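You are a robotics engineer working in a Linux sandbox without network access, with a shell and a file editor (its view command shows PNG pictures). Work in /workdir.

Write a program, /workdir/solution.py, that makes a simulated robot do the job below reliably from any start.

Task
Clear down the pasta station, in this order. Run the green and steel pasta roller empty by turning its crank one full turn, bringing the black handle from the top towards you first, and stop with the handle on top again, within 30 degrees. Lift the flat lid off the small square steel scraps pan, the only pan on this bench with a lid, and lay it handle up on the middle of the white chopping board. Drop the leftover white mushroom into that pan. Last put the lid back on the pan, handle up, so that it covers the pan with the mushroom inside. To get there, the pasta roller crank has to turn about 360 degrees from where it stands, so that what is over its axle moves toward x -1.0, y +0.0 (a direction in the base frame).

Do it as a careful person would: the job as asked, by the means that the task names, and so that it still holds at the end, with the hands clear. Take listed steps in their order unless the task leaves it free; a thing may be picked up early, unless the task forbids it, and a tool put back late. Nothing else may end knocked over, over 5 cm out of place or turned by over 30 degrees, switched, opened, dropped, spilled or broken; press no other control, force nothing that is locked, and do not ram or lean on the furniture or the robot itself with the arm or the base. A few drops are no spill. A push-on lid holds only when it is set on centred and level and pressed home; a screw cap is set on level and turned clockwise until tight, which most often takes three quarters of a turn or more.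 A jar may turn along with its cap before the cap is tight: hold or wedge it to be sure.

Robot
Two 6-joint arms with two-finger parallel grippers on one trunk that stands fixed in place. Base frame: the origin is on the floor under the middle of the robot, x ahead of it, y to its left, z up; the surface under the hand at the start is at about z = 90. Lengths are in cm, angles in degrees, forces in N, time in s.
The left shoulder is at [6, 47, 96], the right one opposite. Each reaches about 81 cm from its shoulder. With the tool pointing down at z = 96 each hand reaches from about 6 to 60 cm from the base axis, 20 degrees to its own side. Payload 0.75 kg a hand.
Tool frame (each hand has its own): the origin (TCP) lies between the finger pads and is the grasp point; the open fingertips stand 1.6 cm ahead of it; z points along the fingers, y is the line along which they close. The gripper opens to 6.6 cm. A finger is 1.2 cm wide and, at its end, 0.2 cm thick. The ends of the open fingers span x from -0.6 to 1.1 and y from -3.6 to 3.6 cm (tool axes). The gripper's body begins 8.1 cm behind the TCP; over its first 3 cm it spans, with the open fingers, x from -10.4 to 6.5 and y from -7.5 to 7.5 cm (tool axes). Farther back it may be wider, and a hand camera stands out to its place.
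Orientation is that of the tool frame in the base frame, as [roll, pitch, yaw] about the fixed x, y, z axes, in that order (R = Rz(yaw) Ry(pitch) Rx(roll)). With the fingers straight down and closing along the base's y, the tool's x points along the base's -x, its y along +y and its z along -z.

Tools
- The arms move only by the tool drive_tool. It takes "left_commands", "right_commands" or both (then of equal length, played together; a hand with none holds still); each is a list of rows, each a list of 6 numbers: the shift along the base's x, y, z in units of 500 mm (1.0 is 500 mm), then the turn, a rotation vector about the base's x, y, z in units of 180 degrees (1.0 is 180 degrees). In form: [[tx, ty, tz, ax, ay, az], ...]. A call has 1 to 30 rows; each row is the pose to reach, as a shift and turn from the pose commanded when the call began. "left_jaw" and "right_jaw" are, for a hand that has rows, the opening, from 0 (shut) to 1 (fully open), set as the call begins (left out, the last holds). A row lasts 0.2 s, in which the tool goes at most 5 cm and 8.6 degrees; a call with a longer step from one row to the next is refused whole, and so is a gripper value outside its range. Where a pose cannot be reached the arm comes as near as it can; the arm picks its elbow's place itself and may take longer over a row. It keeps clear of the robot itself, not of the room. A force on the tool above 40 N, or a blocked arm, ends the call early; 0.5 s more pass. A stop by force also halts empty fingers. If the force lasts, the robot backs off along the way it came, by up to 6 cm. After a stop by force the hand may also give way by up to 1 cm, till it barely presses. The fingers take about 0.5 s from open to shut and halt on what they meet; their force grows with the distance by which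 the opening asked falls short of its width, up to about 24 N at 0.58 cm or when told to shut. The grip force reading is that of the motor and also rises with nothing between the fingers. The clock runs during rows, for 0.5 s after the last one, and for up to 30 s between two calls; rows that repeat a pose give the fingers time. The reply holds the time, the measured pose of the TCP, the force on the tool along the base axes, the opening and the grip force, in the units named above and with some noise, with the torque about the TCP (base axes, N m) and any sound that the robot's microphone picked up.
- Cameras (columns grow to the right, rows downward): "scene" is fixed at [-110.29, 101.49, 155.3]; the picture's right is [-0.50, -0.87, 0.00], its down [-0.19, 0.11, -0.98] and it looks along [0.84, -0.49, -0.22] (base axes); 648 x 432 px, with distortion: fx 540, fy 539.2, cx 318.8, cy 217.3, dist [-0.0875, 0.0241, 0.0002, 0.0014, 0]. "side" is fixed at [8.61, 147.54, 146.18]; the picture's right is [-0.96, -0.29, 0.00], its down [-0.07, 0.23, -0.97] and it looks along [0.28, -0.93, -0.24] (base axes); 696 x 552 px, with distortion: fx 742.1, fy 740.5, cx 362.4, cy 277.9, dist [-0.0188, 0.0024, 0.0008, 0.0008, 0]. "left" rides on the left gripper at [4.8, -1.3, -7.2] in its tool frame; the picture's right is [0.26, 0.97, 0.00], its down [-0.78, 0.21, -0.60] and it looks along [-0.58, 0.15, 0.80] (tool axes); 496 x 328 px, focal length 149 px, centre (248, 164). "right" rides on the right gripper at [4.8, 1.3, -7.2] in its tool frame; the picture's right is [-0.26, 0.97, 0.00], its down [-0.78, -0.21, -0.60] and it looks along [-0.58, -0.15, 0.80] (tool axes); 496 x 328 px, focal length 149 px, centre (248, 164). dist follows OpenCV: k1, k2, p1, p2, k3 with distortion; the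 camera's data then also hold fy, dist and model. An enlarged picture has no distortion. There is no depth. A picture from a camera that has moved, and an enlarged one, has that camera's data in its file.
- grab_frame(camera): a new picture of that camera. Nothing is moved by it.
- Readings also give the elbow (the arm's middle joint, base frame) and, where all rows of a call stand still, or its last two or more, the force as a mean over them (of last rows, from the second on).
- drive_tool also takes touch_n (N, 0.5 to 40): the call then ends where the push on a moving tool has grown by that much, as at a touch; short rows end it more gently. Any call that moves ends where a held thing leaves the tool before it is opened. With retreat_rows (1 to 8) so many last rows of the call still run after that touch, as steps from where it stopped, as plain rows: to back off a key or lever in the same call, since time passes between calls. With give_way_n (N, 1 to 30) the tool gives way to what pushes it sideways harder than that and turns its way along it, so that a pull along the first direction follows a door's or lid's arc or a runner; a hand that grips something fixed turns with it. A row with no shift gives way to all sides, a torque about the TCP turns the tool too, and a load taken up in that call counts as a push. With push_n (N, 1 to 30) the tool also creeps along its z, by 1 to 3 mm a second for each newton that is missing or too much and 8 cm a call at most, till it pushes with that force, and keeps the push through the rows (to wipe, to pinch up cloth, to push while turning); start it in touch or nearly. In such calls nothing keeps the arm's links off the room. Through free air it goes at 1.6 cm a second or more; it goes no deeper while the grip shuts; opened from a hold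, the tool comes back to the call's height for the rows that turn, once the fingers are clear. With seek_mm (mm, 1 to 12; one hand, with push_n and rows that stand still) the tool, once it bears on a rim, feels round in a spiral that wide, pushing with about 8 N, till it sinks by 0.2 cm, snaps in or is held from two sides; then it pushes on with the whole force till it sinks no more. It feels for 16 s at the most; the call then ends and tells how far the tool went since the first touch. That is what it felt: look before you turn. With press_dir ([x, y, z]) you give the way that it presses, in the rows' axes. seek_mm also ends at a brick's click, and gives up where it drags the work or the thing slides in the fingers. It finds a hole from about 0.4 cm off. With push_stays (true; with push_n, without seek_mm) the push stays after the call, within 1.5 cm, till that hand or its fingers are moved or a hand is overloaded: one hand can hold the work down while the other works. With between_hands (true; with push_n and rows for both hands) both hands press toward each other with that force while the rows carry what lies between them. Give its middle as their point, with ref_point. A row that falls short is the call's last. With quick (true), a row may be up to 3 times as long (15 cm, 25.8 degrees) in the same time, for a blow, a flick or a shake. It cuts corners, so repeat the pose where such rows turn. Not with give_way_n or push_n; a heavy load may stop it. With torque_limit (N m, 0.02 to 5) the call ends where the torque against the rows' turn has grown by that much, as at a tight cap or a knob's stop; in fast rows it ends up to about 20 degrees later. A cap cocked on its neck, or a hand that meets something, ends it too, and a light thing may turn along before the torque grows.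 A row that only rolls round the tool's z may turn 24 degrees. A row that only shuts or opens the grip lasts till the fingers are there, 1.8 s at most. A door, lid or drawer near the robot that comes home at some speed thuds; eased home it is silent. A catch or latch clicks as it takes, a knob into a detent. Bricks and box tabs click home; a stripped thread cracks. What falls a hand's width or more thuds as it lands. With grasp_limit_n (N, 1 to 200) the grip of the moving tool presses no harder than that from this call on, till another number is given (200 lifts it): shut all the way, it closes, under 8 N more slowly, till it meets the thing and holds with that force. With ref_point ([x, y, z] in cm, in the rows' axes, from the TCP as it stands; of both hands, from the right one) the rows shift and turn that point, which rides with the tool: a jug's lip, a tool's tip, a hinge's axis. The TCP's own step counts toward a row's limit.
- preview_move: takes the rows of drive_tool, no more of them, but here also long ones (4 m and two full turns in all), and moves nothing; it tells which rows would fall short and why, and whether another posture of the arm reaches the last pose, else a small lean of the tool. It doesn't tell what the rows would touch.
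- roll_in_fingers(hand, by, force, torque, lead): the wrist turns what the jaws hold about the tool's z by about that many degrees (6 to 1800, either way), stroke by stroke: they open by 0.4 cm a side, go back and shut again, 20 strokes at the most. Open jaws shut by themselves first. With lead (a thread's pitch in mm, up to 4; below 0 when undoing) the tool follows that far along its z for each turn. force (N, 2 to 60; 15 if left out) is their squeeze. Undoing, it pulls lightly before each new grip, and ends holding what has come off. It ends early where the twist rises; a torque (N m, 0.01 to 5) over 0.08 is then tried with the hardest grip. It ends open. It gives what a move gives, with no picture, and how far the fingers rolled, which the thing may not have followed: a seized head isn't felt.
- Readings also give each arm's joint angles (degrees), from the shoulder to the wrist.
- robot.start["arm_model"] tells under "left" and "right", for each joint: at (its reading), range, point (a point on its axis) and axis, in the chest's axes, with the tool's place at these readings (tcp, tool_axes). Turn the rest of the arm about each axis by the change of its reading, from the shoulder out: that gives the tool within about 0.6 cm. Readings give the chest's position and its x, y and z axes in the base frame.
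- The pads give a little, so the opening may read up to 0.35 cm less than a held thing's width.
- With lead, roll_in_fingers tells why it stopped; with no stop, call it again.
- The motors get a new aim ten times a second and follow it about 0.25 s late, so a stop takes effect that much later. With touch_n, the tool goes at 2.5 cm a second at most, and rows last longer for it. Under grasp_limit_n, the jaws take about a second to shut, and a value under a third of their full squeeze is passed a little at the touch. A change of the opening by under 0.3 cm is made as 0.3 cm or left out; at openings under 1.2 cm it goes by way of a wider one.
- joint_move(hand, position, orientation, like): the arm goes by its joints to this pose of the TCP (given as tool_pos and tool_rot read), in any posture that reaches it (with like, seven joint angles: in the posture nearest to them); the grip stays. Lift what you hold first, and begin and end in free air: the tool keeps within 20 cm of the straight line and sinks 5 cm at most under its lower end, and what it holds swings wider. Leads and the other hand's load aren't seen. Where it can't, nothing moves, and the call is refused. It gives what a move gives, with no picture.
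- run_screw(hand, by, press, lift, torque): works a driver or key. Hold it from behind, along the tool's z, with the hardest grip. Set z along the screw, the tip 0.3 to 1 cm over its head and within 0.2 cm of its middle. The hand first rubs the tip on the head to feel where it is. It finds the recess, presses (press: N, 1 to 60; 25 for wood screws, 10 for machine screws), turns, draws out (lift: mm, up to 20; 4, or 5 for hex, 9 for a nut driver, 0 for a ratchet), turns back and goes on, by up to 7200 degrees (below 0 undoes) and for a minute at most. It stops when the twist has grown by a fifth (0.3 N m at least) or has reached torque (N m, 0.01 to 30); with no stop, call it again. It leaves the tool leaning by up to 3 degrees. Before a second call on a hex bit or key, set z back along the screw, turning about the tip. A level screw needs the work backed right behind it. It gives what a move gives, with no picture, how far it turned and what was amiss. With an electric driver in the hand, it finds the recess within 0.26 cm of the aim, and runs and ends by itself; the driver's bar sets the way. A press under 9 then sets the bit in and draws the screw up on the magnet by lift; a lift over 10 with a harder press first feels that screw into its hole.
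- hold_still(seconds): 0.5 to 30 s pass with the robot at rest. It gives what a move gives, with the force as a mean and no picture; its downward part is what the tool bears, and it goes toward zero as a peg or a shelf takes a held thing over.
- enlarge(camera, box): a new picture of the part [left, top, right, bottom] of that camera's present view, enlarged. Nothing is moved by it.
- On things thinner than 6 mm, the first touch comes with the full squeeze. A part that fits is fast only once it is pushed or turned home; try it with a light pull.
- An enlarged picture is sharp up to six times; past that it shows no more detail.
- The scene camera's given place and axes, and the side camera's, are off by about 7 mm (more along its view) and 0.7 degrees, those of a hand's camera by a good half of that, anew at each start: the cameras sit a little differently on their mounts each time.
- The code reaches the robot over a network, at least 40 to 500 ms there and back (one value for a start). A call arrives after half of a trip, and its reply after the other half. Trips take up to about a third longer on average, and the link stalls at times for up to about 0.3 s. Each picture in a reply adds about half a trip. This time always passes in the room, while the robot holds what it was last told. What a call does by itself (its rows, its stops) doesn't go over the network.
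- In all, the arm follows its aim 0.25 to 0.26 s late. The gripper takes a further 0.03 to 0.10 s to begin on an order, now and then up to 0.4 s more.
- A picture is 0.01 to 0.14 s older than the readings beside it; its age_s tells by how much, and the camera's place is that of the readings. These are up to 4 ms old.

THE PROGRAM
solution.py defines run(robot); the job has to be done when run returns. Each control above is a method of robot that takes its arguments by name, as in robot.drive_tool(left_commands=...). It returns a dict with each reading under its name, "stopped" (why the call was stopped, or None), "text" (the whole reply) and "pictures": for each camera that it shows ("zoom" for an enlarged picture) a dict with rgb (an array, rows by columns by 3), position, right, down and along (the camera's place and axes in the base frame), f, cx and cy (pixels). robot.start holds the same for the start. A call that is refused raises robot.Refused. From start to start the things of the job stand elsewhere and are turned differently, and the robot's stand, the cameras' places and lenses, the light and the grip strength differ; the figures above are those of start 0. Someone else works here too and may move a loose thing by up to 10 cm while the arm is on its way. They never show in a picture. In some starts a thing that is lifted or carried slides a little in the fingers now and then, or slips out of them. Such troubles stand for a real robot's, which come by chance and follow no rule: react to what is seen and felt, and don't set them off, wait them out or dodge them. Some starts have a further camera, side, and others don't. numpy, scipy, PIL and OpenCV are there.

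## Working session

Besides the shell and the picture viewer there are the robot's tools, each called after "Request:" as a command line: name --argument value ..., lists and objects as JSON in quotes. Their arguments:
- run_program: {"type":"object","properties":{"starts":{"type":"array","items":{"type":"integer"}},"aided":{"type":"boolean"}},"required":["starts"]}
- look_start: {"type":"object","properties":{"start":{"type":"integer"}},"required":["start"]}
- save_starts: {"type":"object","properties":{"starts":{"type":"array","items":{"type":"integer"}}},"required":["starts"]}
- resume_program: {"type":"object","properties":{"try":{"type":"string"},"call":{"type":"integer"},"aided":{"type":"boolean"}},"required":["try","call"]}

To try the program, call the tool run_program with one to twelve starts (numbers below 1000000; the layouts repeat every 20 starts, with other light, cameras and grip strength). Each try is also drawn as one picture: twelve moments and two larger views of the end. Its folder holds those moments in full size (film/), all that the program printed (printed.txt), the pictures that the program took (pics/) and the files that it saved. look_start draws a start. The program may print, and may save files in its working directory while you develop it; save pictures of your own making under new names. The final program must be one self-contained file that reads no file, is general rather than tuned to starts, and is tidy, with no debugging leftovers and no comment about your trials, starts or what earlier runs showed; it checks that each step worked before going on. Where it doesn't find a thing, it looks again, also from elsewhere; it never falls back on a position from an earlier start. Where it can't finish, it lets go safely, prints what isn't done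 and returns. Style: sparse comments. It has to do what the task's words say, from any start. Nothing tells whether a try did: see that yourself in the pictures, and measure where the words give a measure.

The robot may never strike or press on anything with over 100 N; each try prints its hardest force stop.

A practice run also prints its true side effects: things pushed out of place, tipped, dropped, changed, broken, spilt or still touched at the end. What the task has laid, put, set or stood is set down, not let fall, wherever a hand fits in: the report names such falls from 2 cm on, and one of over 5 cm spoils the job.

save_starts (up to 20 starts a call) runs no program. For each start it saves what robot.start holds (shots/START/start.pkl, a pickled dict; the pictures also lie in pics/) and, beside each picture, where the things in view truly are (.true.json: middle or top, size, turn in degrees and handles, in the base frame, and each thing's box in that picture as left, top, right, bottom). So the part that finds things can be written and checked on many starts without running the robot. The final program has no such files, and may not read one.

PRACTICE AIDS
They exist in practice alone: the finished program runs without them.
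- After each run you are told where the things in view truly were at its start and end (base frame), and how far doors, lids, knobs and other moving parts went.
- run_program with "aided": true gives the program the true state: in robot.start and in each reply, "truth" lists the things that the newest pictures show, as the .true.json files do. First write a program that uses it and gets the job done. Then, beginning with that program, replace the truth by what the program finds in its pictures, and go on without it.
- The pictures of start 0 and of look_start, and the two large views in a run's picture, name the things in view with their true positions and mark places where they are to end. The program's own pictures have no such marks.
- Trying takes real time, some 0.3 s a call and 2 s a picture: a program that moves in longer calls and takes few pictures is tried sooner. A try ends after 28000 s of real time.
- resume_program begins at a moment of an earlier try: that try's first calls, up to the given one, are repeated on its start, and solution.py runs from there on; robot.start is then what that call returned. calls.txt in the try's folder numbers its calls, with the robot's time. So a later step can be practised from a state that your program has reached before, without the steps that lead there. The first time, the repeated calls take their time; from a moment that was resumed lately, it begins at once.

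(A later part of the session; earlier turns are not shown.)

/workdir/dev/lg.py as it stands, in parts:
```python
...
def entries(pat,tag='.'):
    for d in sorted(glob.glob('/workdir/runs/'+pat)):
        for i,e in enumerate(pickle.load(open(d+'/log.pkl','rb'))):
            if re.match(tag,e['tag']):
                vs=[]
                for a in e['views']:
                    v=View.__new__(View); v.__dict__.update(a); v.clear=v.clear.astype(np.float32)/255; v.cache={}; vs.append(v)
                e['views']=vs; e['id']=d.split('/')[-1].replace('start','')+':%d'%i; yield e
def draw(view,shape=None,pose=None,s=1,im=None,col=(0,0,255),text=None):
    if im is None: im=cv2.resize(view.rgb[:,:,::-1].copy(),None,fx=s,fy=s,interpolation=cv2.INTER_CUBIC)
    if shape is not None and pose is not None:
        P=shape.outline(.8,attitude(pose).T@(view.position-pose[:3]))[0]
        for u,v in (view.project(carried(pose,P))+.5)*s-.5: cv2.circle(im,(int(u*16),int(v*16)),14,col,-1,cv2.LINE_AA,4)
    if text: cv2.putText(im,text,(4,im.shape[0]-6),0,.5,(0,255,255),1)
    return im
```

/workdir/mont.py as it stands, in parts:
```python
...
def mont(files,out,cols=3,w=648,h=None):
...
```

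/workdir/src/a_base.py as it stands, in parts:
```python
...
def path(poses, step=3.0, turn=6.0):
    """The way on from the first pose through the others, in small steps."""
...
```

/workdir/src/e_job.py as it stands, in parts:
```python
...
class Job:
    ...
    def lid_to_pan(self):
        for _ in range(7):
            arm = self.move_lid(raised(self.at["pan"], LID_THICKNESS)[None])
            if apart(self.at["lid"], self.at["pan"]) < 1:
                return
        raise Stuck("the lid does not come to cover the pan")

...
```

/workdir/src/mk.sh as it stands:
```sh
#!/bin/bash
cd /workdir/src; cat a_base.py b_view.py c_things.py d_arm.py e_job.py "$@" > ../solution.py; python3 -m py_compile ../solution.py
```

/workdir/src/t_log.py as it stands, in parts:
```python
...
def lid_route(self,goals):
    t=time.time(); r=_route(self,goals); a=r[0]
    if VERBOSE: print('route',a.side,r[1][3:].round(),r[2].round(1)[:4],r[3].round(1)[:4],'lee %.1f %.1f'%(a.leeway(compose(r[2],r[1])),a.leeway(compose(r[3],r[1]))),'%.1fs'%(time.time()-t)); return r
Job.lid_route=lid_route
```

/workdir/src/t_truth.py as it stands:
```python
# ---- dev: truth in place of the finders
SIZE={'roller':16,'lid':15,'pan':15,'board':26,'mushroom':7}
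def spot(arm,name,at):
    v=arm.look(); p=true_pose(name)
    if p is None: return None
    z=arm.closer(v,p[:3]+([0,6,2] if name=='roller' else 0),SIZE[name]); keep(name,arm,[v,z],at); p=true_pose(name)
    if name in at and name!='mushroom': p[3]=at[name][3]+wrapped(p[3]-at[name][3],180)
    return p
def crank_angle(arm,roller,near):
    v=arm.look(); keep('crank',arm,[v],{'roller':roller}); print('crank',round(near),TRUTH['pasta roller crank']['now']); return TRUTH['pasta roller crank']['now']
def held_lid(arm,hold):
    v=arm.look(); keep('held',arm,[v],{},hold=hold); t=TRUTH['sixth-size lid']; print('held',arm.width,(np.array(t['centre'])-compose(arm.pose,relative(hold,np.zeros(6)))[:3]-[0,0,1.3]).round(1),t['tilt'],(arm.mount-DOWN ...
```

```bash
cd /workdir && python3 - <<'E'
p='src/t_log.py'
s=open(p).read()
s=s.replace("'%.1fs'%(time.time()-t)); return r","'%.1fs'%(time.time()-t))\n    return r")
open(p,'w').write(s)
E
bash src/mk.sh t_log.py t_truth.py && sed -i 's/apart(self.at\["lid"\], self.at\["pan"\]) < 1:/apart(self.at["lid"], self.at["pan"]) < 2.5:/' solution.py && tail -25 solution.py | head -8; cat dev/lg.py; cat dev/t3.py; cat dev/models.py
```

```text
    def __getattr__(s,k): return lambda **kw: s.note(getattr(s.r,k)(**kw))
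def keep(tag,arm,views,at,**more):
    LOG.append(dict(tag=tag,side=arm.side,views=[{**v.__dict__,'cache':{},'clear':(v.clear*255).astype(np.uint8)} for v in views],tool=arm.pose,width=arm.width,at=dict(at),true={n:true_pose(n) for n in NAMES},raw={n:TRUTH.get(k) for n,k in NAMES.items()},clock=arm.reading['clock'],**more))
_run=run
def run(robot):
    try: _run(Spy(robot))
    finally: pickle.dump(LOG,open('log.pkl','wb'))
_route=Job.lid_route
import pickle,sys,glob,re,time
sys.path.insert(0,'/workdir')
from mont import mont
exec(''.join(open('/workdir/src/'+f).read() for f in('a_base.py','b_view.py','c_things.py','d_arm.py','e_job.py')))
np.set_printoptions(suppress=True,linewidth=200,precision=2)
def entries(pat,tag='.'):
    for d in sorted(glob.glob('/workdir/runs/'+pat)):
        for i,e in enumerate(pickle.load(open(d+'/log.pkl','rb'))):
            if re.match(tag,e['tag']):
                vs=[]
                for a in e['views']:
                    v=View.__new__(View); v.__dict__.update(a); v.clear=v.clear.astype(np.float32)/255; v.cache={}; vs.append(v)
                e['views']=vs; e['id']=d.split('/')[-1].replace('start','')+':%d'%i; yield e
def draw(view,shape=None,pose=None,s=1,im=None,col=(0,0,255),text=None):
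    if im is None: im=cv2.resize(view.rgb[:,:,::-1].copy(),None,fx=s,fy=s,interpolation=cv2.INTER_CUBIC)
    if shape is not None and pose is not None:
        P=shape.outline(.8,attitude(pose).T@(view.position-pose[:3]))[0]
        for u,v in (view.project(carried(pose,P))+.5)*s-.5: cv2.circle(im,(int(u*16),int(v*16)),14,col,-1,cv2.LINE_AA,4)
    if text: cv2.putText(im,text,(4,im.shape[0]-6),0,.5,(0,255,255),1)
    return im
from calib import *
def roller(d):
    cx,hx,y0,y1,hy,top,r,h0,h1,hr,ax,ay0,ay1,atop=d
    edges,blocks=[],[]
    for y in (y0,y1):
        up,down=rectangle(hx-r,hy-r,top-r,cx,y),rectangle(hx-r,hy-r,-10.3+r,cx,y)
        edges+=loop(up,r,greenness)+[(a,b,r,greenness,1) for a,b in zip(up,down)]
        blocks.append(block(hx-.32*r,hy-.32*r,-10.3,top-.32*r,cx,y))
    edges+=[((0,h0,9.4),(0,h1,9.4),hr,brightness,3)]
    c=[(hr*np.sin(a),h1,9.4+hr*np.cos(a)) for a in np.arange(8)*np.pi/4]
    edges+=[((x,y,1),(x,y,8.3),0,brightness,1) for x in (-ax,ax) for y in (ay0,ay1)]
    blocks.append(((-ax+.03,ay0+.03,0),(ax-.03,ay1-.03,atop)))
    edges+=loop(c,0,brightness,3); blocks.append(((-.68*hr,h1+.05,9.4-.68*hr),(.68*hr,h0,9.4+.68*hr)))
    return Shape(edges,blocks)
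d0=np.array([-2.1,5.0,1.5,20.5,1.5,5.3,.6,-1.8,-9.3,1.0,.7,-1.8,-1.2,10])
items=[];names=[]
for s in STARTS:
    D=load(s)
    for tag in('scene_roller','side_roller','c16','c6','v3_z','v1_z'):
        l=D[tag]; fixed=tag[0]=='s'; v=View(l['pic']) if fixed else handview(D,tag)
        p0=np.r_[l['truth']['pasta roller crank']['pivot'],0,0,0]
        sd=[1.5,1.5,1.5,.7,.7,.7] if fixed else [.7,.7,.7,.5,.5,.5]
        p,q,seen=refine(v,roller(d0),p0,sd,p0,np.array(sd),slacks=(16,8,4,2,0) if fixed else (8,4,2,0))
        v.cache={k:m for k,m in v.cache.items() if k[1]==0}
        if q>.4 and seen>.15: items.append((v,p,p0,sd)); names.append((s,tag))
print(len(items))
d,poses=calibrate(roller,d0,[.5,.5,.5,.5,.5,.5,.1,.5,.5,.2,.2,.4,.4,.01],items)
for n,p,it in zip(names,poses,items):
    if n[1][0]!='s': print(n,np.round(p-it[2],1))
sel=[i for i,n in enumerate(names) if n[0] in(13,18)][:12]
mont([draw(items[i][0],roller(d),poses[i]) for i in sel],'my/a.png',4,490,330)
from p1 import *
def loop(corners, radius=0.0, channel=brightness, weight=1):
    return [(a, b, radius, channel, weight) for a, b in zip(corners, corners[1:] + corners[:1])]
def rectangle(hx, hy, z, x=0.0, y=0.0):
    return [(x + hx, y + hy, z), (x - hx, y + hy, z), (x - hx, y - hy, z), (x + hx, y - hy, z)]
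def block(hx, hy, low, high, x=0.0, y=0.0):
    return (x - hx, y - hy, low), (x + hx, y + hy, high)
def lid(d):
    hx,hy,leg,top,r=d
    bow = [(-leg, 0, 0), (-leg, 0, top-.7), (.7-leg, 0, top), (leg-.7, 0, top), (leg, 0, top-.7), (leg, 0, 0)]
    return Shape(loop(rectangle(hx,hy,0)) + [(a, b, r, brightness, 1.5) for a, b in zip(bow, bow[1:])])
def roller(d):
    cx,hx,y0,y1,hy,top,r,h0,h1,hr=d
    edges,blocks=[],[]
    for y in (y0,y1):
        up,down=rectangle(hx-r,hy-r,top-r,cx,y),rectangle(hx-r,hy-r,-10.3+r,cx,y)
        edges+=loop(up,r,greenness)+[(a,b,r,greenness,1) for a,b in zip(up,down)]
        blocks.append(block(hx-.4*r,hy-.4*r,-10.3,top-.4*r,cx,y))
    edges+=[((0,h0,9.4),(0,h1,9.4),hr,brightness,3)]
    return Shape(edges,blocks)
def draw(view,shape,pose,s=1,im=None,col=(0,0,255)):
    if im is None: im=cv2.resize(view.rgb[:,:,::-1].copy(),None,fx=s,fy=s,interpolation=cv2.INTER_CUBIC)
    pose=np.array(pose,float); A=attitude(pose)
    P=shape.outline(.6,A.T@(view.position-pose[:3]))[0]
    for u,v in (view.project(P@A.T+pose[:3])+.5)*s-.5: cv2.circle(im,(int(u*16),int(v*16)),14,col,-1,cv2.LINE_AA,4)
    return im
```

Request:
run_program --starts '[3]' --aided true

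```text
start 3: the program ran to its end; ended at 336 s after 203 calls; force stops 0; side effects: none; picture: runs/015_start3/film.png
truly, at the start (base frame, cm): pasta roller crank middle [58.5, 36.9, 108.9], turned to 0.0 degrees (shut 0.0, open 360.0); sixth-size lid middle [48.0, 9.0, 98.1], turned 0.0 degrees; white prep board middle [46.0, -20.0, 90.6], turned 90.0 degrees; mushroom middle [32.4, 21.0, 91.5], turned 85.0 degrees; sixth-size pan middle [48.0, 9.0, 93.2], turned 0.0 degrees; pizza base middle [44.0, -50.0, 90.3], turned 0.0 degrees; ramekin of garlic oil middle [37.0, -68.0, 92.0], turned 0.0 degrees; measuring jug middle [43.0, -80.0, 97.2], turned 90.0 degrees; front pasta roll middle [54.3, 52.0, 101.5], turned to 0.0 degrees (shut 0.0, open 360.0); washed lettuce heart middle [67.2, -46.0, 92.4], turned 30.0 degrees; washed lettuce heart middle [67.3, -55.1, 92.4], turned 15.0 degrees; third-size pan middle [67.0, -55.0, 93.2], turned 90.0 degrees
truly, at the end (base frame, cm): pasta roller crank middle [58.4, 36.9, 108.9], turned to 360.9 degrees (shut 0.0, open 360.0); sixth-size lid middle [48.3, 9.3, 98.1], turned 1.0 degrees; white prep board middle [46.0, -20.0, 90.6], turned 90.0 degrees; mushroom middle [48.0, 8.1, 91.9], turned 40.0 degrees; sixth-size pan middle [48.0, 9.0, 93.2], turned 0.0 degrees; front pasta roll middle [54.3, 52.0, 101.5], turned to -360.9 degrees (shut 0.0, open 360.0); pizza base middle [44.0, -50.0, 90.3], turned 0.0 degrees
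truly, parts that move: pasta roller crank turns from 0 (shut) to 360 (open) degrees: 0 at the start, 0 to 360.9 on the way, 360.9 at the end; front pasta roll turns from 0 (shut) to 360 (open) degrees: 0 at the start, -360.9 to 0 on the way, -360.9 at the end; stand mixer speed dial turns from 0 (shut) to 120 (open) degrees: 0 at the start, 0 to 0 on the way, 0 at the end; back pasta roll turns from 0 (shut) to 360 (open) degrees: 0 at the start, 0 to 360.9 on the way, 360.9 at the end; stand mixer head turns from 0 (shut) to 50 (open) degrees: 0 at the start, 0 to 0 on the way, 0 at the end; stand mixer beater turns from 0 (shut) to 180 (open) degrees: 0 at the start, 0 to 0 on the way, 0 at the end
crank 360 360.9
held 0.7 [ 0.2  0.4 -0.2] 1 [ 0.46 -0.17 -0.91] [ 0.7 -0.  -0.  -2.8  2.7 -2.7]
held 0.48 [-0.3  0.1  0.3] 12 [-0.34  0.15  0.06] [-0.6  0.1  0.1  1.5 -0.2  1. ]
held 0.7 [-0.1  0.2 -0.1] 1 [-0.37  0.17  0.12] [-0.5  0.1  0.1  1.4 -0.3  1. ]
held 0.7 [ 0.3  0.4 -0.1] 1 [ 0.46 -0.15 -0.9 ] [ 0.9  0.   0.1 -2.9  2.7 -2.5]
```

Request:
run_program --starts '[6,11,12,13,16,17,4]' --aided true

```text
start 6: the program ran to its end; ended at 265 s after 162 calls; force stops 0; side effects: none; picture: runs/016_start6/film.png
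truly, at the start (base frame, cm): pasta roller crank middle [58.5, 31.9, 108.9], turned to 0.0 degrees (shut 0.0, open 360.0); sixth-size lid middle [48.0, 4.0, 98.1], turned 0.0 degrees; white prep board middle [46.0, -25.0, 90.6], turned 90.0 degrees; mushroom middle [47.0, 25.1, 91.5], turned 43.0 degrees; sixth-size pan middle [48.0, 4.0, 93.2], turned 0.0 degrees; pizza base middle [44.0, -55.0, 90.3], turned 0.0 degrees; ramekin of garlic oil middle [37.0, -73.0, 92.0], turned 0.0 degrees; front pasta roll middle [54.3, 47.0, 101.5], turned to 0.0 degrees (shut 0.0, open 360.0); washed lettuce heart middle [67.2, -51.0, 92.4], turned 30.0 degrees
truly, at the end (base frame, cm): pasta roller crank middle [58.5, 31.9, 108.9], turned to 359.6 degrees (shut 0.0, open 360.0); sixth-size lid middle [48.3, 4.2, 98.1], turned 0.0 degrees; white prep board middle [46.0, -25.0, 90.6], turned 90.0 degrees; mushroom middle [50.3, 2.3, 91.9], turned 34.0 degrees; sixth-size pan middle [48.0, 4.0, 93.2], turned 0.0 degrees; front pasta roll middle [54.3, 47.0, 101.5], turned to -359.6 degrees (shut 0.0, open 360.0); back pasta roll middle [58.5, 47.0, 101.5], turned to 359.6 degrees (shut 0.0, open 360.0)
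truly, parts that move: pasta roller crank turns from 0 (shut) to 360 (open) degrees: 0 at the start, 0 to 359.6 on the way, 359.6 at the end; front pasta roll turns from 0 (shut) to 360 (open) degrees: 0 at the start, -359.6 to 0 on the way, -359.6 at the end; back pasta roll turns from 0 (shut) to 360 (open) degrees: 0 at the start, 0 to 359.6 on the way, 359.6 at the end; stand mixer speed dial turns from 0 (shut) to 120 (open) degrees: 0 at the start, 0 to 0 on the way, 0 at the end; stand mixer head turns from 0 (shut) to 50 (open) degrees: 0 at the start, 0 to 0 on the way, 0 at the end; stand mixer beater turns from 0 (shut) to 180 (open) degrees: 0 at the start, 0 to 0 on the way, 0 at the end
crank 360 359.6
held 0.7 [-0.2  0.1 -0.1] 0 [-0.05 -0.24  0.42] [ 0.1  0.   0.   1.1  0.3 -1.9]
held 0.7 [ 0.3  0.2 -0.3] 1 [-0.05 -0.23  0.42] [ 0.2  0.1  0.1  1.1  0.5 -1.8]

start 11: the program ran to its end; ended at 363 s after 201 calls; force stops 0; side effects: none; picture: runs/016_start11/film.png
truly, at the start (base frame, cm): pasta roller crank middle [58.5, 36.9, 108.9], turned to 0.0 degrees (shut 0.0, open 360.0); sixth-size lid middle [48.0, 9.0, 98.1], turned 0.0 degrees; white prep board middle [46.0, -20.0, 90.6], turned 90.0 degrees; mushroom middle [42.4, 30.3, 91.5], turned 1.0 degrees; sixth-size pan middle [48.0, 9.0, 93.2], turned 0.0 degrees; pizza base middle [44.0, -50.0, 90.3], turned 0.0 degrees; ramekin of garlic oil middle [37.0, -68.0, 92.0], turned 0.0 degrees; measuring jug middle [43.0, -80.0, 97.2], turned 90.0 degrees; front pasta roll middle [54.3, 52.0, 101.5], turned to 0.0 degrees (shut 0.0, open 360.0); washed lettuce heart middle [67.2, -46.0, 92.4], turned 30.0 degrees; washed lettuce heart middle [67.3, -55.1, 92.4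], turned 15.0 degrees; third-size pan middle [67.0, -55.0, 93.2], turned 90.0 degrees
truly, at the end (base frame, cm): pasta roller crank middle [58.6, 36.9, 108.9], turned to 359.0 degrees (shut 0.0, open 360.0); sixth-size lid middle [48.4, 9.5, 98.1], turned 0.0 degrees; white prep board middle [46.0, -20.0, 90.6], turned 90.0 degrees; mushroom middle [47.9, 8.1, 91.9], turned -52.0 degrees; sixth-size pan middle [48.0, 9.0, 93.2], turned 0.0 degrees; front pasta roll middle [54.3, 52.0, 101.5], turned to -359.0 degrees (shut 0.0, open 360.0); pizza base middle [44.0, -50.0, 90.3], turned 0.0 degrees
truly, parts that move: pasta roller crank turns from 0 (shut) to 360 (open) degrees: 0 at the start, 0 to 359 on the way, 359 at the end; front pasta roll turns from 0 (shut) to 360 (open) degrees: 0 at the start, -359 to 0 on the way, -359 at the end; stand mixer speed dial turns from 0 (shut) to 120 (open) degrees: 0 at the start, 0 to 0 on the way, 0 at the end; back pasta roll turns from 0 (shut) to 360 (open) degrees: 0 at the start, 0 to 359 on the way, 359 at the end; stand mixer head turns from 0 (shut) to 50 (open) degrees: 0 at the start, 0 to 0 on the way, 0 at the end; stand mixer beater turns from 0 (shut) to 180 (open) degrees: 0 at the start, 0 to 0 on the way, 0 at the end; bakery bench fourth drawer slides from 0 (shut) to 361 (open) mm: 0 at the start, 0 to 0 on the way, 0 at the end
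crank 359 359.0
held 0.69 [-1.   0.3 -0.2] 1 [-0.   -0.15 -0.16] [ 1.6 -0.3 -0.5 -0.4  0.1  0.8]
held 0.54 [-0.2  0.3  0.2] 1 [ 0.07 -0.11 -0.57] [ 0.8 -0.1 -0.1 -0.9 -2.4  0.9]
held 0.54 [0.1 0.2 0.3] 1 [ 0.08 -0.09 -0.57] [ 0.6 -0.1 -0.2 -0.8 -2.4  0.5]
held 0.69 [ 0.4  0.3 -0.1] 1 [-0.01 -0.14 -0.16] [ 0.6 -0.  -0.1 -0.3  1.4  0.7]

start 12: the program ran to its end; ended at 413 s after 217 calls; force stops 0; side effects: none; picture: runs/016_start12/film.png
truly, at the start (base frame, cm): pasta roller crank middle [63.5, 41.9, 108.9], turned to 0.0 degrees (shut 0.0, open 360.0); sixth-size lid middle [53.0, 14.0, 98.1], turned 0.0 degrees; white prep board middle [51.0, -15.0, 90.6], turned 90.0 degrees; mushroom middle [39.6, 18.9, 91.5], turned -127.0 degrees; sixth-size pan middle [53.0, 14.0, 93.2], turned 0.0 degrees; ramekin of garlic oil middle [42.0, -63.0, 92.0], turned 0.0 degrees; pizza base middle [49.0, -45.0, 90.3], turned 0.0 degrees; measuring jug middle [48.0, -75.0, 97.2], turned 90.0 degrees
truly, at the end (base frame, cm): pasta roller crank middle [64.0, 41.9, 108.9], turned to 356.1 degrees (shut 0.0, open 360.0); sixth-size lid middle [52.5, 13.8, 98.1], turned 1.0 degrees; white prep board middle [51.0, -15.0, 90.6], turned 90.0 degrees; sixth-size pan middle [53.0, 14.0, 93.2], turned 0.0 degrees; pizza base middle [49.0, -45.0, 90.3], turned 0.0 degrees
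truly, parts that move: pasta roller crank turns from 0 (shut) to 360 (open) degrees: 0 at the start, 0 to 356.1 on the way, 356.1 at the end; stand mixer speed dial turns from 0 (shut) to 120 (open) degrees: 0 at the start, 0 to 0 on the way, 0 at the end; front pasta roll turns from 0 (shut) to 360 (open) degrees: 0 at the start, -356.1 to 0 on the way, -356.1 at the end; back pasta roll turns from 0 (shut) to 360 (open) degrees: 0 at the start, 0 to 356.1 on the way, 356.1 at the end; stand mixer head turns from 0 (shut) to 50 (open) degrees: 0 at the start, 0 to 0 on the way, 0 at the end; stand mixer beater turns from 0 (shut) to 180 (open) degrees: 0 at the start, 0 to 0 on the way, 0 at the end
crank 355 356.1
held 0.72 [ 0.4 -0.2  0. ] 1 [ 0.51 -0.2   0.03] [ 0.6  0.2  0.3 -3.9 -1.2  0.7]
held 0.56 [0.1 0.1 0.2] 0 [-0.25 -0.2   0.24] [ 0.8 -0.2 -0.2 -2.2 -0.1 -0.9]
held 0.72 [ 0.1 -0.1  0. ] 0 [-0.28 -0.18  0.23] [ 0.5 -0.1 -0.1 -1.9  0.1 -1.1]
held 0.72 [-0.6 -0.2 -0. ] 0 [ 0.5  -0.16  0.01] [ 1.3  0.2  0.3 -4.2 -1.7  1.2]

start 13: the program ran to its end; ended at 320 s after 209 calls; force stops 0; side effects: none; picture: runs/016_start13/film.png
truly, at the start (base frame, cm): pasta roller crank middle [58.5, 46.9, 108.9], turned to 0.0 degrees (shut 0.0, open 360.0); sixth-size lid middle [48.0, 19.0, 98.1], turned 0.0 degrees; white prep board middle [46.0, -10.0, 90.6], turned 90.0 degrees; mushroom middle [41.5, 36.7, 91.5], turned -103.0 degrees; sixth-size pan middle [48.0, 19.0, 93.2], turned 0.0 degrees; ramekin of garlic oil middle [37.0, -58.0, 92.0], turned 0.0 degrees; pizza base middle [44.0, -40.0, 90.3], turned 0.0 degrees; measuring jug middle [43.0, -70.0, 97.2], turned 90.0 degrees; front pasta roll middle [54.3, 62.0, 101.5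], turned to 0.0 degrees (shut 0.0, open 360.0); washed lettuce heart middle [67.3, -45.1, 92.4], turned 15.0 degrees; back pasta roll middle [58.5, 62.0, 101.5], turned to 0.0 degrees (shut 0.0, open 360.0); third-size pan middle [67.0, -45.0, 93.2], turned 90.0 degrees; washed lettuce heart middle [66.9, -54.1, 92.4], turned 0.0 degrees
truly, at the end (base frame, cm): pasta roller crank middle [58.6, 46.9, 108.9], turned to 359.5 degrees (shut 0.0, open 360.0); sixth-size lid middle [48.2, 19.1, 98.1], turned 0.0 degrees; white prep board middle [46.0, -10.0, 90.6], turned 90.0 degrees; mushroom middle [48.7, 19.4, 91.9], turned -88.0 degrees; sixth-size pan middle [48.1, 19.0, 93.2], turned 1.0 degrees; pizza base middle [44.0, -40.0, 90.3], turned 0.0 degrees
truly, parts that move: pasta roller crank turns from 0 (shut) to 360 (open) degrees: 0 at the start, -2.9 to 359.5 on the way, 359.5 at the end; front pasta roll turns from 0 (shut) to 360 (open) degrees: 0 at the start, -359.5 to 2.9 on the way, -359.5 at the end; back pasta roll turns from 0 (shut) to 360 (open) degrees: 0 at the start, -2.9 to 359.5 on the way, 359.5 at the end; stand mixer speed dial turns from 0 (shut) to 120 (open) degrees: 0 at the start, 0 to 0 on the way, 0 at the end; stand mixer head turns from 0 (shut) to 50 (open) degrees: 0 at the start, 0 to 0 on the way, 0 at the end; stand mixer beater turns from 0 (shut) to 180 (open) degrees: 0 at the start, 0 to 0 on the way, 0 at the end
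crank 358 359.5
held 0.56 [ 0.  -0.1  0. ] 4 [-0.13  0.06  0.24] [-0.9  0.1  0.1  3.9 -1.  -0.5]
held 0.7 [ 0.1 -0.2 -0. ] 1 [-0.12 -0.16 -0.03] [-1.1 -0.1 -0.1  4.8  0.5 -0.8]
  STOP 239.9 stopped in row 19 (right hand): the held thing left the tool; the commanded pose is now th
  STOP 264.7 stopped in row 12 (right hand): the held thing left the tool; the commanded pose is now th
held 0.55 [ 0.3 -0.   0.2] 4 [-0.12  0.06  0.23] [-0.7 -0.1 -0.1  3.8 -1.  -0.8]

start 16: the program ran to its end; ended at 324 s after 196 calls; force stops 0; side effects: none; picture: runs/016_start16/film.png
truly, at the start (base frame, cm): pasta roller crank middle [58.5, 36.9, 108.9], turned to 0.0 degrees (shut 0.0, open 360.0); sixth-size lid middle [48.0, 9.0, 98.1], turned 0.0 degrees; white prep board middle [46.0, -20.0, 90.6], turned 90.0 degrees; mushroom middle [35.5, 29.4, 91.5], turned -173.0 degrees; sixth-size pan middle [48.0, 9.0, 93.2], turned 0.0 degrees; pizza base middle [44.0, -50.0, 90.3], turned 0.0 degrees; ramekin of garlic oil middle [37.0, -68.0, 92.0], turned 0.0 degrees; measuring jug middle [43.0, -80.0, 97.2], turned 90.0 degrees; front pasta roll middle [54.3, 52.0, 101.5], turned to 0.0 degrees (shut 0.0, open 360.0); washed lettuce heart middle [67.2, -46.0, 92.4], turned 30.0 degrees; washed lettuce heart middle [67.3, -55.1, 92.4], turned 15.0 degrees; third-size pan middle [67.0, -55.0, 93.2], turned 90.0 degrees
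truly, at the end (base frame, cm): pasta roller crank middle [58.5, 36.9, 108.9], turned to 359.7 degrees (shut 0.0, open 360.0); sixth-size lid middle [48.4, 9.2, 98.1], turned 1.0 degrees; white prep board middle [46.0, -20.0, 90.6], turned 90.0 degrees; mushroom middle [48.0, 8.1, 91.9], turned 126.0 degrees; sixth-size pan middle [48.0, 9.0, 93.2], turned 0.0 degrees; front pasta roll middle [54.3, 52.0, 101.5], turned to -359.7 degrees (shut 0.0, open 360.0); pizza base middle [44.0, -50.0, 90.3], turned 0.0 degrees
truly, parts that move: pasta roller crank turns from 0 (shut) to 360 (open) degrees: 0 at the start, 0 to 359.7 on the way, 359.7 at the end; front pasta roll turns from 0 (shut) to 360 (open) degrees: 0 at the start, -359.7 to 0 on the way, -359.7 at the end; stand mixer speed dial turns from 0 (shut) to 120 (open) degrees: 0 at the start, 0 to 0 on the way, 0 at the end; back pasta roll turns from 0 (shut) to 360 (open) degrees: 0 at the start, 0 to 359.7 on the way, 359.7 at the end; stand mixer head turns from 0 (shut) to 50 (open) degrees: 0 at the start, 0 to 0 on the way, 0 at the end; stand mixer beater turns from 0 (shut) to 180 (open) degrees: 0 at the start, 0 to 0 on the way, 0 at the end
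crank 359 359.7
held 0.56 [-0.2  0.3  0.1] 1 [ 0.05 -0.04 -0.25] [-0.6 -0.2 -0.3  2.9  0.5  3.7]
held 0.66 [-0.3  0.1 -0.1] 1 [-0.02  0.02 -0.37] [-0.2 -0.  -0.1 -2.2 -0.7 -3.9]
held 0.53 [-0.3  0.2  0.3] 2 [-0.02  0.02 -0.39] [-0.5 -0.  -0.  -2.2 -0.6 -4.2]
held 0.53 [0.3 0.2 0.3] 3 [ 0.05 -0.03 -0.25] [-1.  -0.2 -0.3  2.9  0.6  3.6]

start 17: the program ran to its end; ended at 396 s after 216 calls; force stops 0; side effects: none; picture: runs/016_start17/film.png
truly, at the start (base frame, cm): pasta roller crank middle [58.5, 41.9, 108.9], turned to 0.0 degrees (shut 0.0, open 360.0); sixth-size lid middle [48.0, 14.0, 98.1], turned 0.0 degrees; white prep board middle [46.0, -15.0, 90.6], turned 90.0 degrees; mushroom middle [30.7, 29.6, 91.5], turned -117.0 degrees; sixth-size pan middle [48.0, 14.0, 93.2], turned 0.0 degrees; pizza base middle [44.0, -45.0, 90.3], turned 0.0 degrees; ramekin of garlic oil middle [37.0, -63.0, 92.0], turned 0.0 degrees; measuring jug middle [43.0, -75.0, 97.2], turned 90.0 degrees; front pasta roll middle [54.3, 57.0, 101.5], turned to 0.0 degrees (shut 0.0, open 360.0); washed lettuce heart middle [67.3, -50.1, 92.4], turned 15.0 degrees; third-size pan middle [67.0, -50.0, 93.2], turned 90.0 degrees; back pasta roll middle [58.5, 57.0, 101.5], turned to 0.0 degrees (shut 0.0, open 360.0); washed lettuce heart middle [67.2, -41.0, 92.4], turned 30.0 degrees
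truly, at the end (base frame, cm): pasta roller crank middle [58.3, 41.9, 108.9], turned to 361.4 degrees (shut 0.0, open 360.0); sixth-size lid middle [48.4, 14.2, 98.1], turned 0.0 degrees; white prep board middle [46.0, -15.0, 90.6], turned 90.0 degrees; mushroom middle [48.3, 12.8, 91.9], turned -146.0 degrees; sixth-size pan middle [48.0, 14.0, 93.2], turned 0.0 degrees; pizza base middle [44.0, -45.0, 90.3], turned 0.0 degrees; front pasta roll middle [54.3, 57.0, 101.5], turned to -361.4 degrees (shut 0.0, open 360.0)
truly, parts that move: pasta roller crank turns from 0 (shut) to 360 (open) degrees: 0 at the start, -1.6 to 361.4 on the way, 361.4 at the end; front pasta roll turns from 0 (shut) to 360 (open) degrees: 0 at the start, -361.4 to 1.6 on the way, -361.4 at the end; back pasta roll turns from 0 (shut) to 360 (open) degrees: 0 at the start, -1.6 to 361.4 on the way, 361.4 at the end; stand mixer speed dial turns from 0 (shut) to 120 (open) degrees: 0 at the start, 0 to 0 on the way, 0 at the end; stand mixer head turns from 0 (shut) to 50 (open) degrees: 0 at the start, 0 to 0 on the way, 0 at the end; stand mixer beater turns from 0 (shut) to 180 (open) degrees: 0 at the start, 0 to 0 on the way, 0 at the end
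crank 360 361.4
held 0.71 [0.5 0.6 0. ] 2 [ 0.07 -0.23 -0.18] [-1.3  0.1  0.2  3.3  1.1  0.1]
held 0.71 [ 0.1 -0.  -0.7] 1 [ 0.14 -0.12 -0.13] [-0.3  0.1  0.2  1.5  1.1 -3.8]
held 0.71 [-0.1  0.2  0.1] 1 [ 0.14 -0.13 -0.12] [-0.4  0.2  0.2  1.5  1.3 -3.8]
held 0.56 [0.4 0.3 0.2] 1 [ 0.08 -0.22 -0.15] [-1.1  0.1  0.1  3.   1.   0. ]

start 4: the program ran to its end; ended at 353 s after 216 calls; force stops 0; side effects: none; picture: runs/016_start4/film.png
truly, at the start (base frame, cm): pasta roller crank middle [68.5, 46.9, 108.9], turned to 0.0 degrees (shut 0.0, open 360.0); sixth-size lid middle [58.0, 19.0, 98.1], turned 0.0 degrees; white prep board middle [56.0, -10.0, 90.6], turned 90.0 degrees; mushroom middle [55.2, 41.4, 91.5], turned 96.0 degrees; sixth-size pan middle [58.0, 19.0, 93.2], turned 0.0 degrees; ramekin of garlic oil middle [47.0, -58.0, 92.0], turned 0.0 degrees; pizza base middle [54.0, -40.0, 90.3], turned 0.0 degrees; measuring jug middle [53.0, -70.0, 97.2], turned 90.0 degrees
truly, at the end (base frame, cm): pasta roller crank middle [68.1, 46.9, 108.9], turned to 363.1 degrees (shut 0.0, open 360.0); sixth-size lid middle [58.1, 18.9, 98.1], turned 1.0 degrees; white prep board middle [56.0, -10.0, 90.6], turned 90.0 degrees; mushroom middle [60.4, 19.0, 91.9], turned 97.0 degrees; sixth-size pan middle [58.0, 19.0, 93.2], turned 0.0 degrees
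truly, parts that move: pasta roller crank turns from 0 (shut) to 360 (open) degrees: 0 at the start, -0.2 to 363.1 on the way, 363.1 at the end; front pasta roll turns from 0 (shut) to 360 (open) degrees: 0 at the start, -363.1 to 0.2 on the way, -363.1 at the end; back pasta roll turns from 0 (shut) to 360 (open) degrees: 0 at the start, -0.2 to 363.1 on the way, 363.1 at the end; stand mixer speed dial turns from 0 (shut) to 120 (open) degrees: 0 at the start, 0 to 0 on the way, 0 at the end; stand mixer head turns from 0 (shut) to 50 (open) degrees: 0 at the start, 0 to 0 on the way, 0 at the end; stand mixer beater turns from 0 (shut) to 180 (open) degrees: 0 at the start, 0 to 0 on the way, 0 at the end
crank 359 363.1
held 0.7 [ 0.2 -0.1 -0. ] 1 [-0.05  0.24  0.22] [-1.  -0.2 -0.3  3.5 -2.4  3.5]
held 0.7 [ 0.8 -0.6  0.1] 0 [-0.29 -0.3  -0.49] [0.4 0.  0.  1.6 3.6 0.5]
held 0.7 [ 0.3 -0.6 -0. ] 1 [-0.3  -0.29 -0.49] [0.3 0.  0.  1.6 3.6 0.4]
held 0.66 [-0.  -0.1  0.1] 1 [-0.06  0.23  0.23] [-1.1 -0.2 -0.2  3.3 -2.3  3.5]
```

```bash
cd /workdir/dev && cat > v1.py <<'E'
from lg import *
pat,tag,k=sys.argv[1],sys.argv[2],int(sys.argv[3])
E=list(entries(pat,tag))[slice(*eval(sys.argv[4]))] if len(sys.argv)>4 else list(entries(pat,tag))
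print(len(E))
mont([draw(e['views'][min(k,len(e['views'])-1)],text=e['id']+' '+e['tag']+' '+e['side']) for e in E[:20]],'/workdir/my/a.png',4,490)
E
python3 - <<'E'
import sys; sys.path.insert(0,'/workdir/dev')
from lg import *
print([ (e['id'].split(':')[1],e['tag'],e['side'][0]) for e in entries('016_start17')])
e=next(entries('016_start17','lid')); print(e['views'][1].size,e['views'][1].f)
E
cat ../mont.py; python3 v1.py 016_start17 . 0 "(0,20)"
```

```text
[('0', 'roller', 'l'), ('1', 'lid', 'l'), ('2', 'mushroom', 'l'), ('3', 'board', 'r'), ('4', 'roller', 'l'), ('5', 'roller', 'l'), ('6', 'crank', 'l'), ('7', 'lid', 'l'), ('8', 'lid', 'l'), ('9', 'held', 'l'), ('10', 'lid', 'l'), ('11', 'lid', 'r'), ('12', 'lid', 'r'), ('13', 'lid', 'r'), ('14', 'lid', 'r'), ('15', 'held', 'r'), ('16', 'lid', 'r'), ('17', 'board', 'r'), ('18', 'mushroom', 'l'), ('19', 'mushroom', 'l'), ('20', 'pan', 'l'), ('21', 'pan', 'l'), ('22', 'mushroom', 'l'), ('23', 'lid', 'r'), ('24', 'lid', 'r'), ('25', 'held', 'r'), ('26', 'lid', 'r'), ('27', 'lid', 'l'), ('28', 'lid', 'l'), ('29', 'pan', 'r'), ('30', 'held', 'l'), ('31', 'pan', 'r'), ('32', 'lid', 'l')]
[496 328] 743.1
import sys,cv2,numpy as np
def mont(files,out,cols=3,w=648,h=None):
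    ims=[]
    for f in files:
        im=cv2.imread(f) if isinstance(f,str) else f
        if h is None: h=int(round(w*im.shape[0]/im.shape[1]))
        s=min(w/im.shape[1],h/im.shape[0]); r=cv2.resize(im,None,fx=s,fy=s,interpolation=cv2.INTER_AREA if s<1 else cv2.INTER_CUBIC)
        c=np.zeros((h,w,3),np.uint8); r=r[:h,:w]; c[:r.shape[0],:r.shape[1]]=r
        if isinstance(f,str): cv2.putText(c,f.split('/')[-1][:-4],(4,14),0,.45,(0,255,255),1)
        ims.append(c)
    while len(ims)%cols: ims.append(np.zeros_like(ims[0]))
    cv2.imwrite(out,np.vstack([np.hstack(ims[i:i+cols]) for i in range(0,len(ims),cols)]))
if __name__=='__main__':
    mont(sys.argv[4:],sys.argv[1],int(sys.argv[2]),int(sys.argv[3]))
20
```

View /workdir/my/a.png

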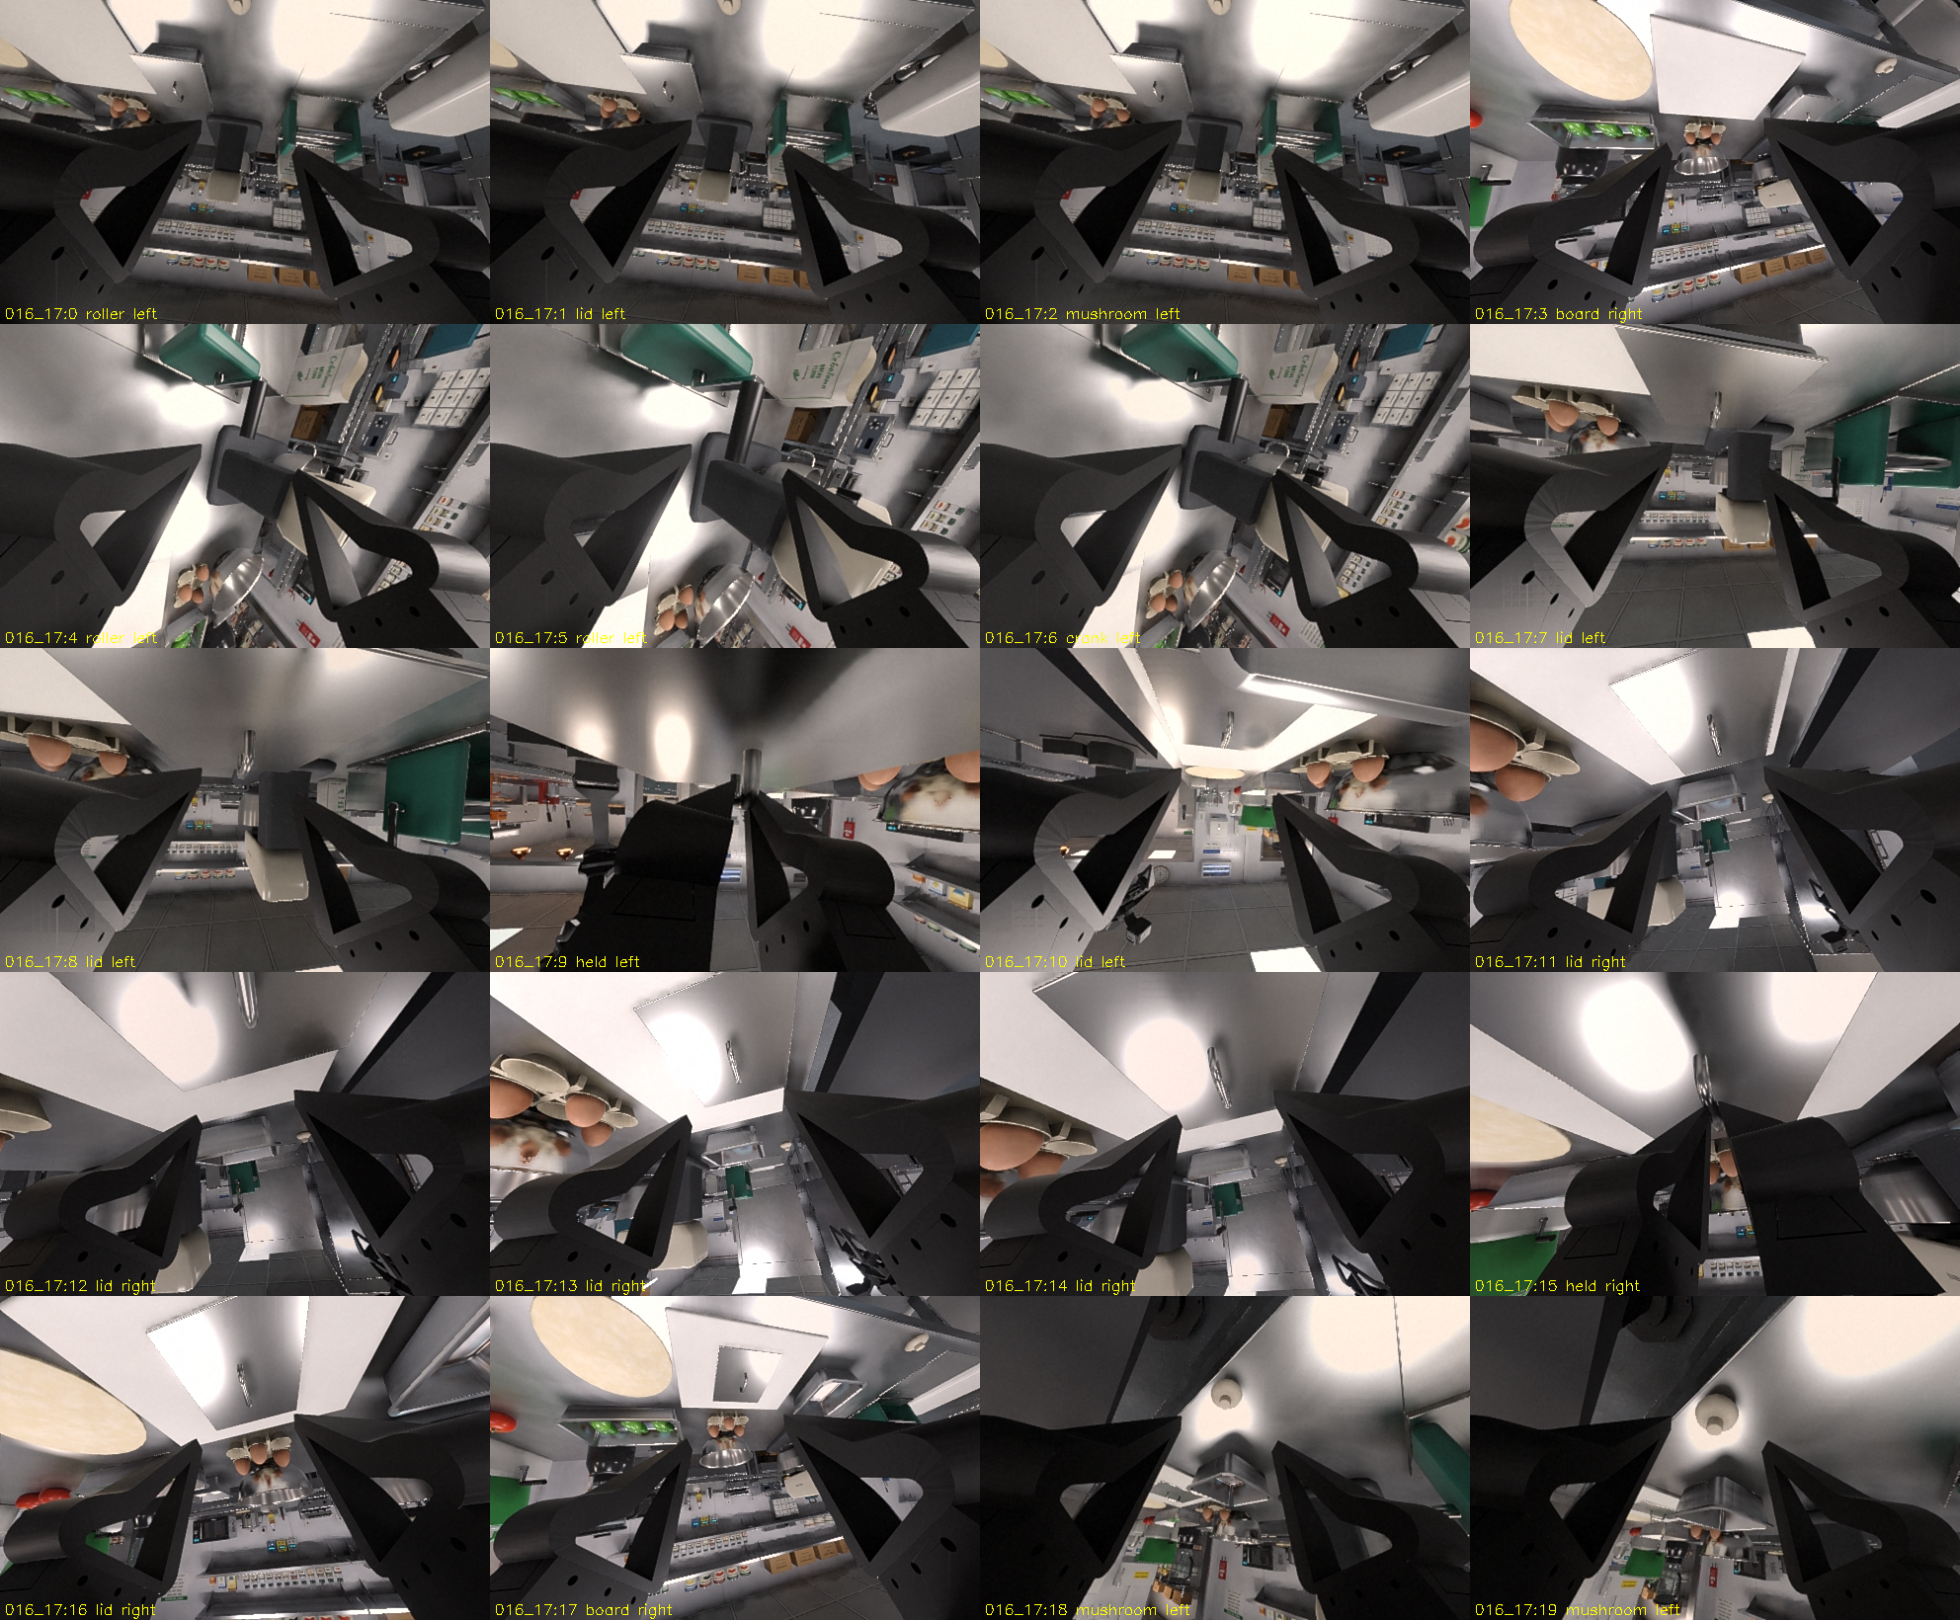

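```bash
cd /workdir/dev && python3 - <<'E'
from lg import *
E=list(entries('016_start17'))
sel=[(20,0),(20,1),(21,0),(21,1),(22,1),(29,0),(29,1),(31,1),(30,0),(32,0),(32,1),(1,1)]
mont([draw(E[i]['views'][k],text=E[i]['id']+' '+E[i]['tag']+' '+E[i]['side']) for i,k in sel],'/workdir/my/a.png',4,490)
E
```

```text
(no output)
```

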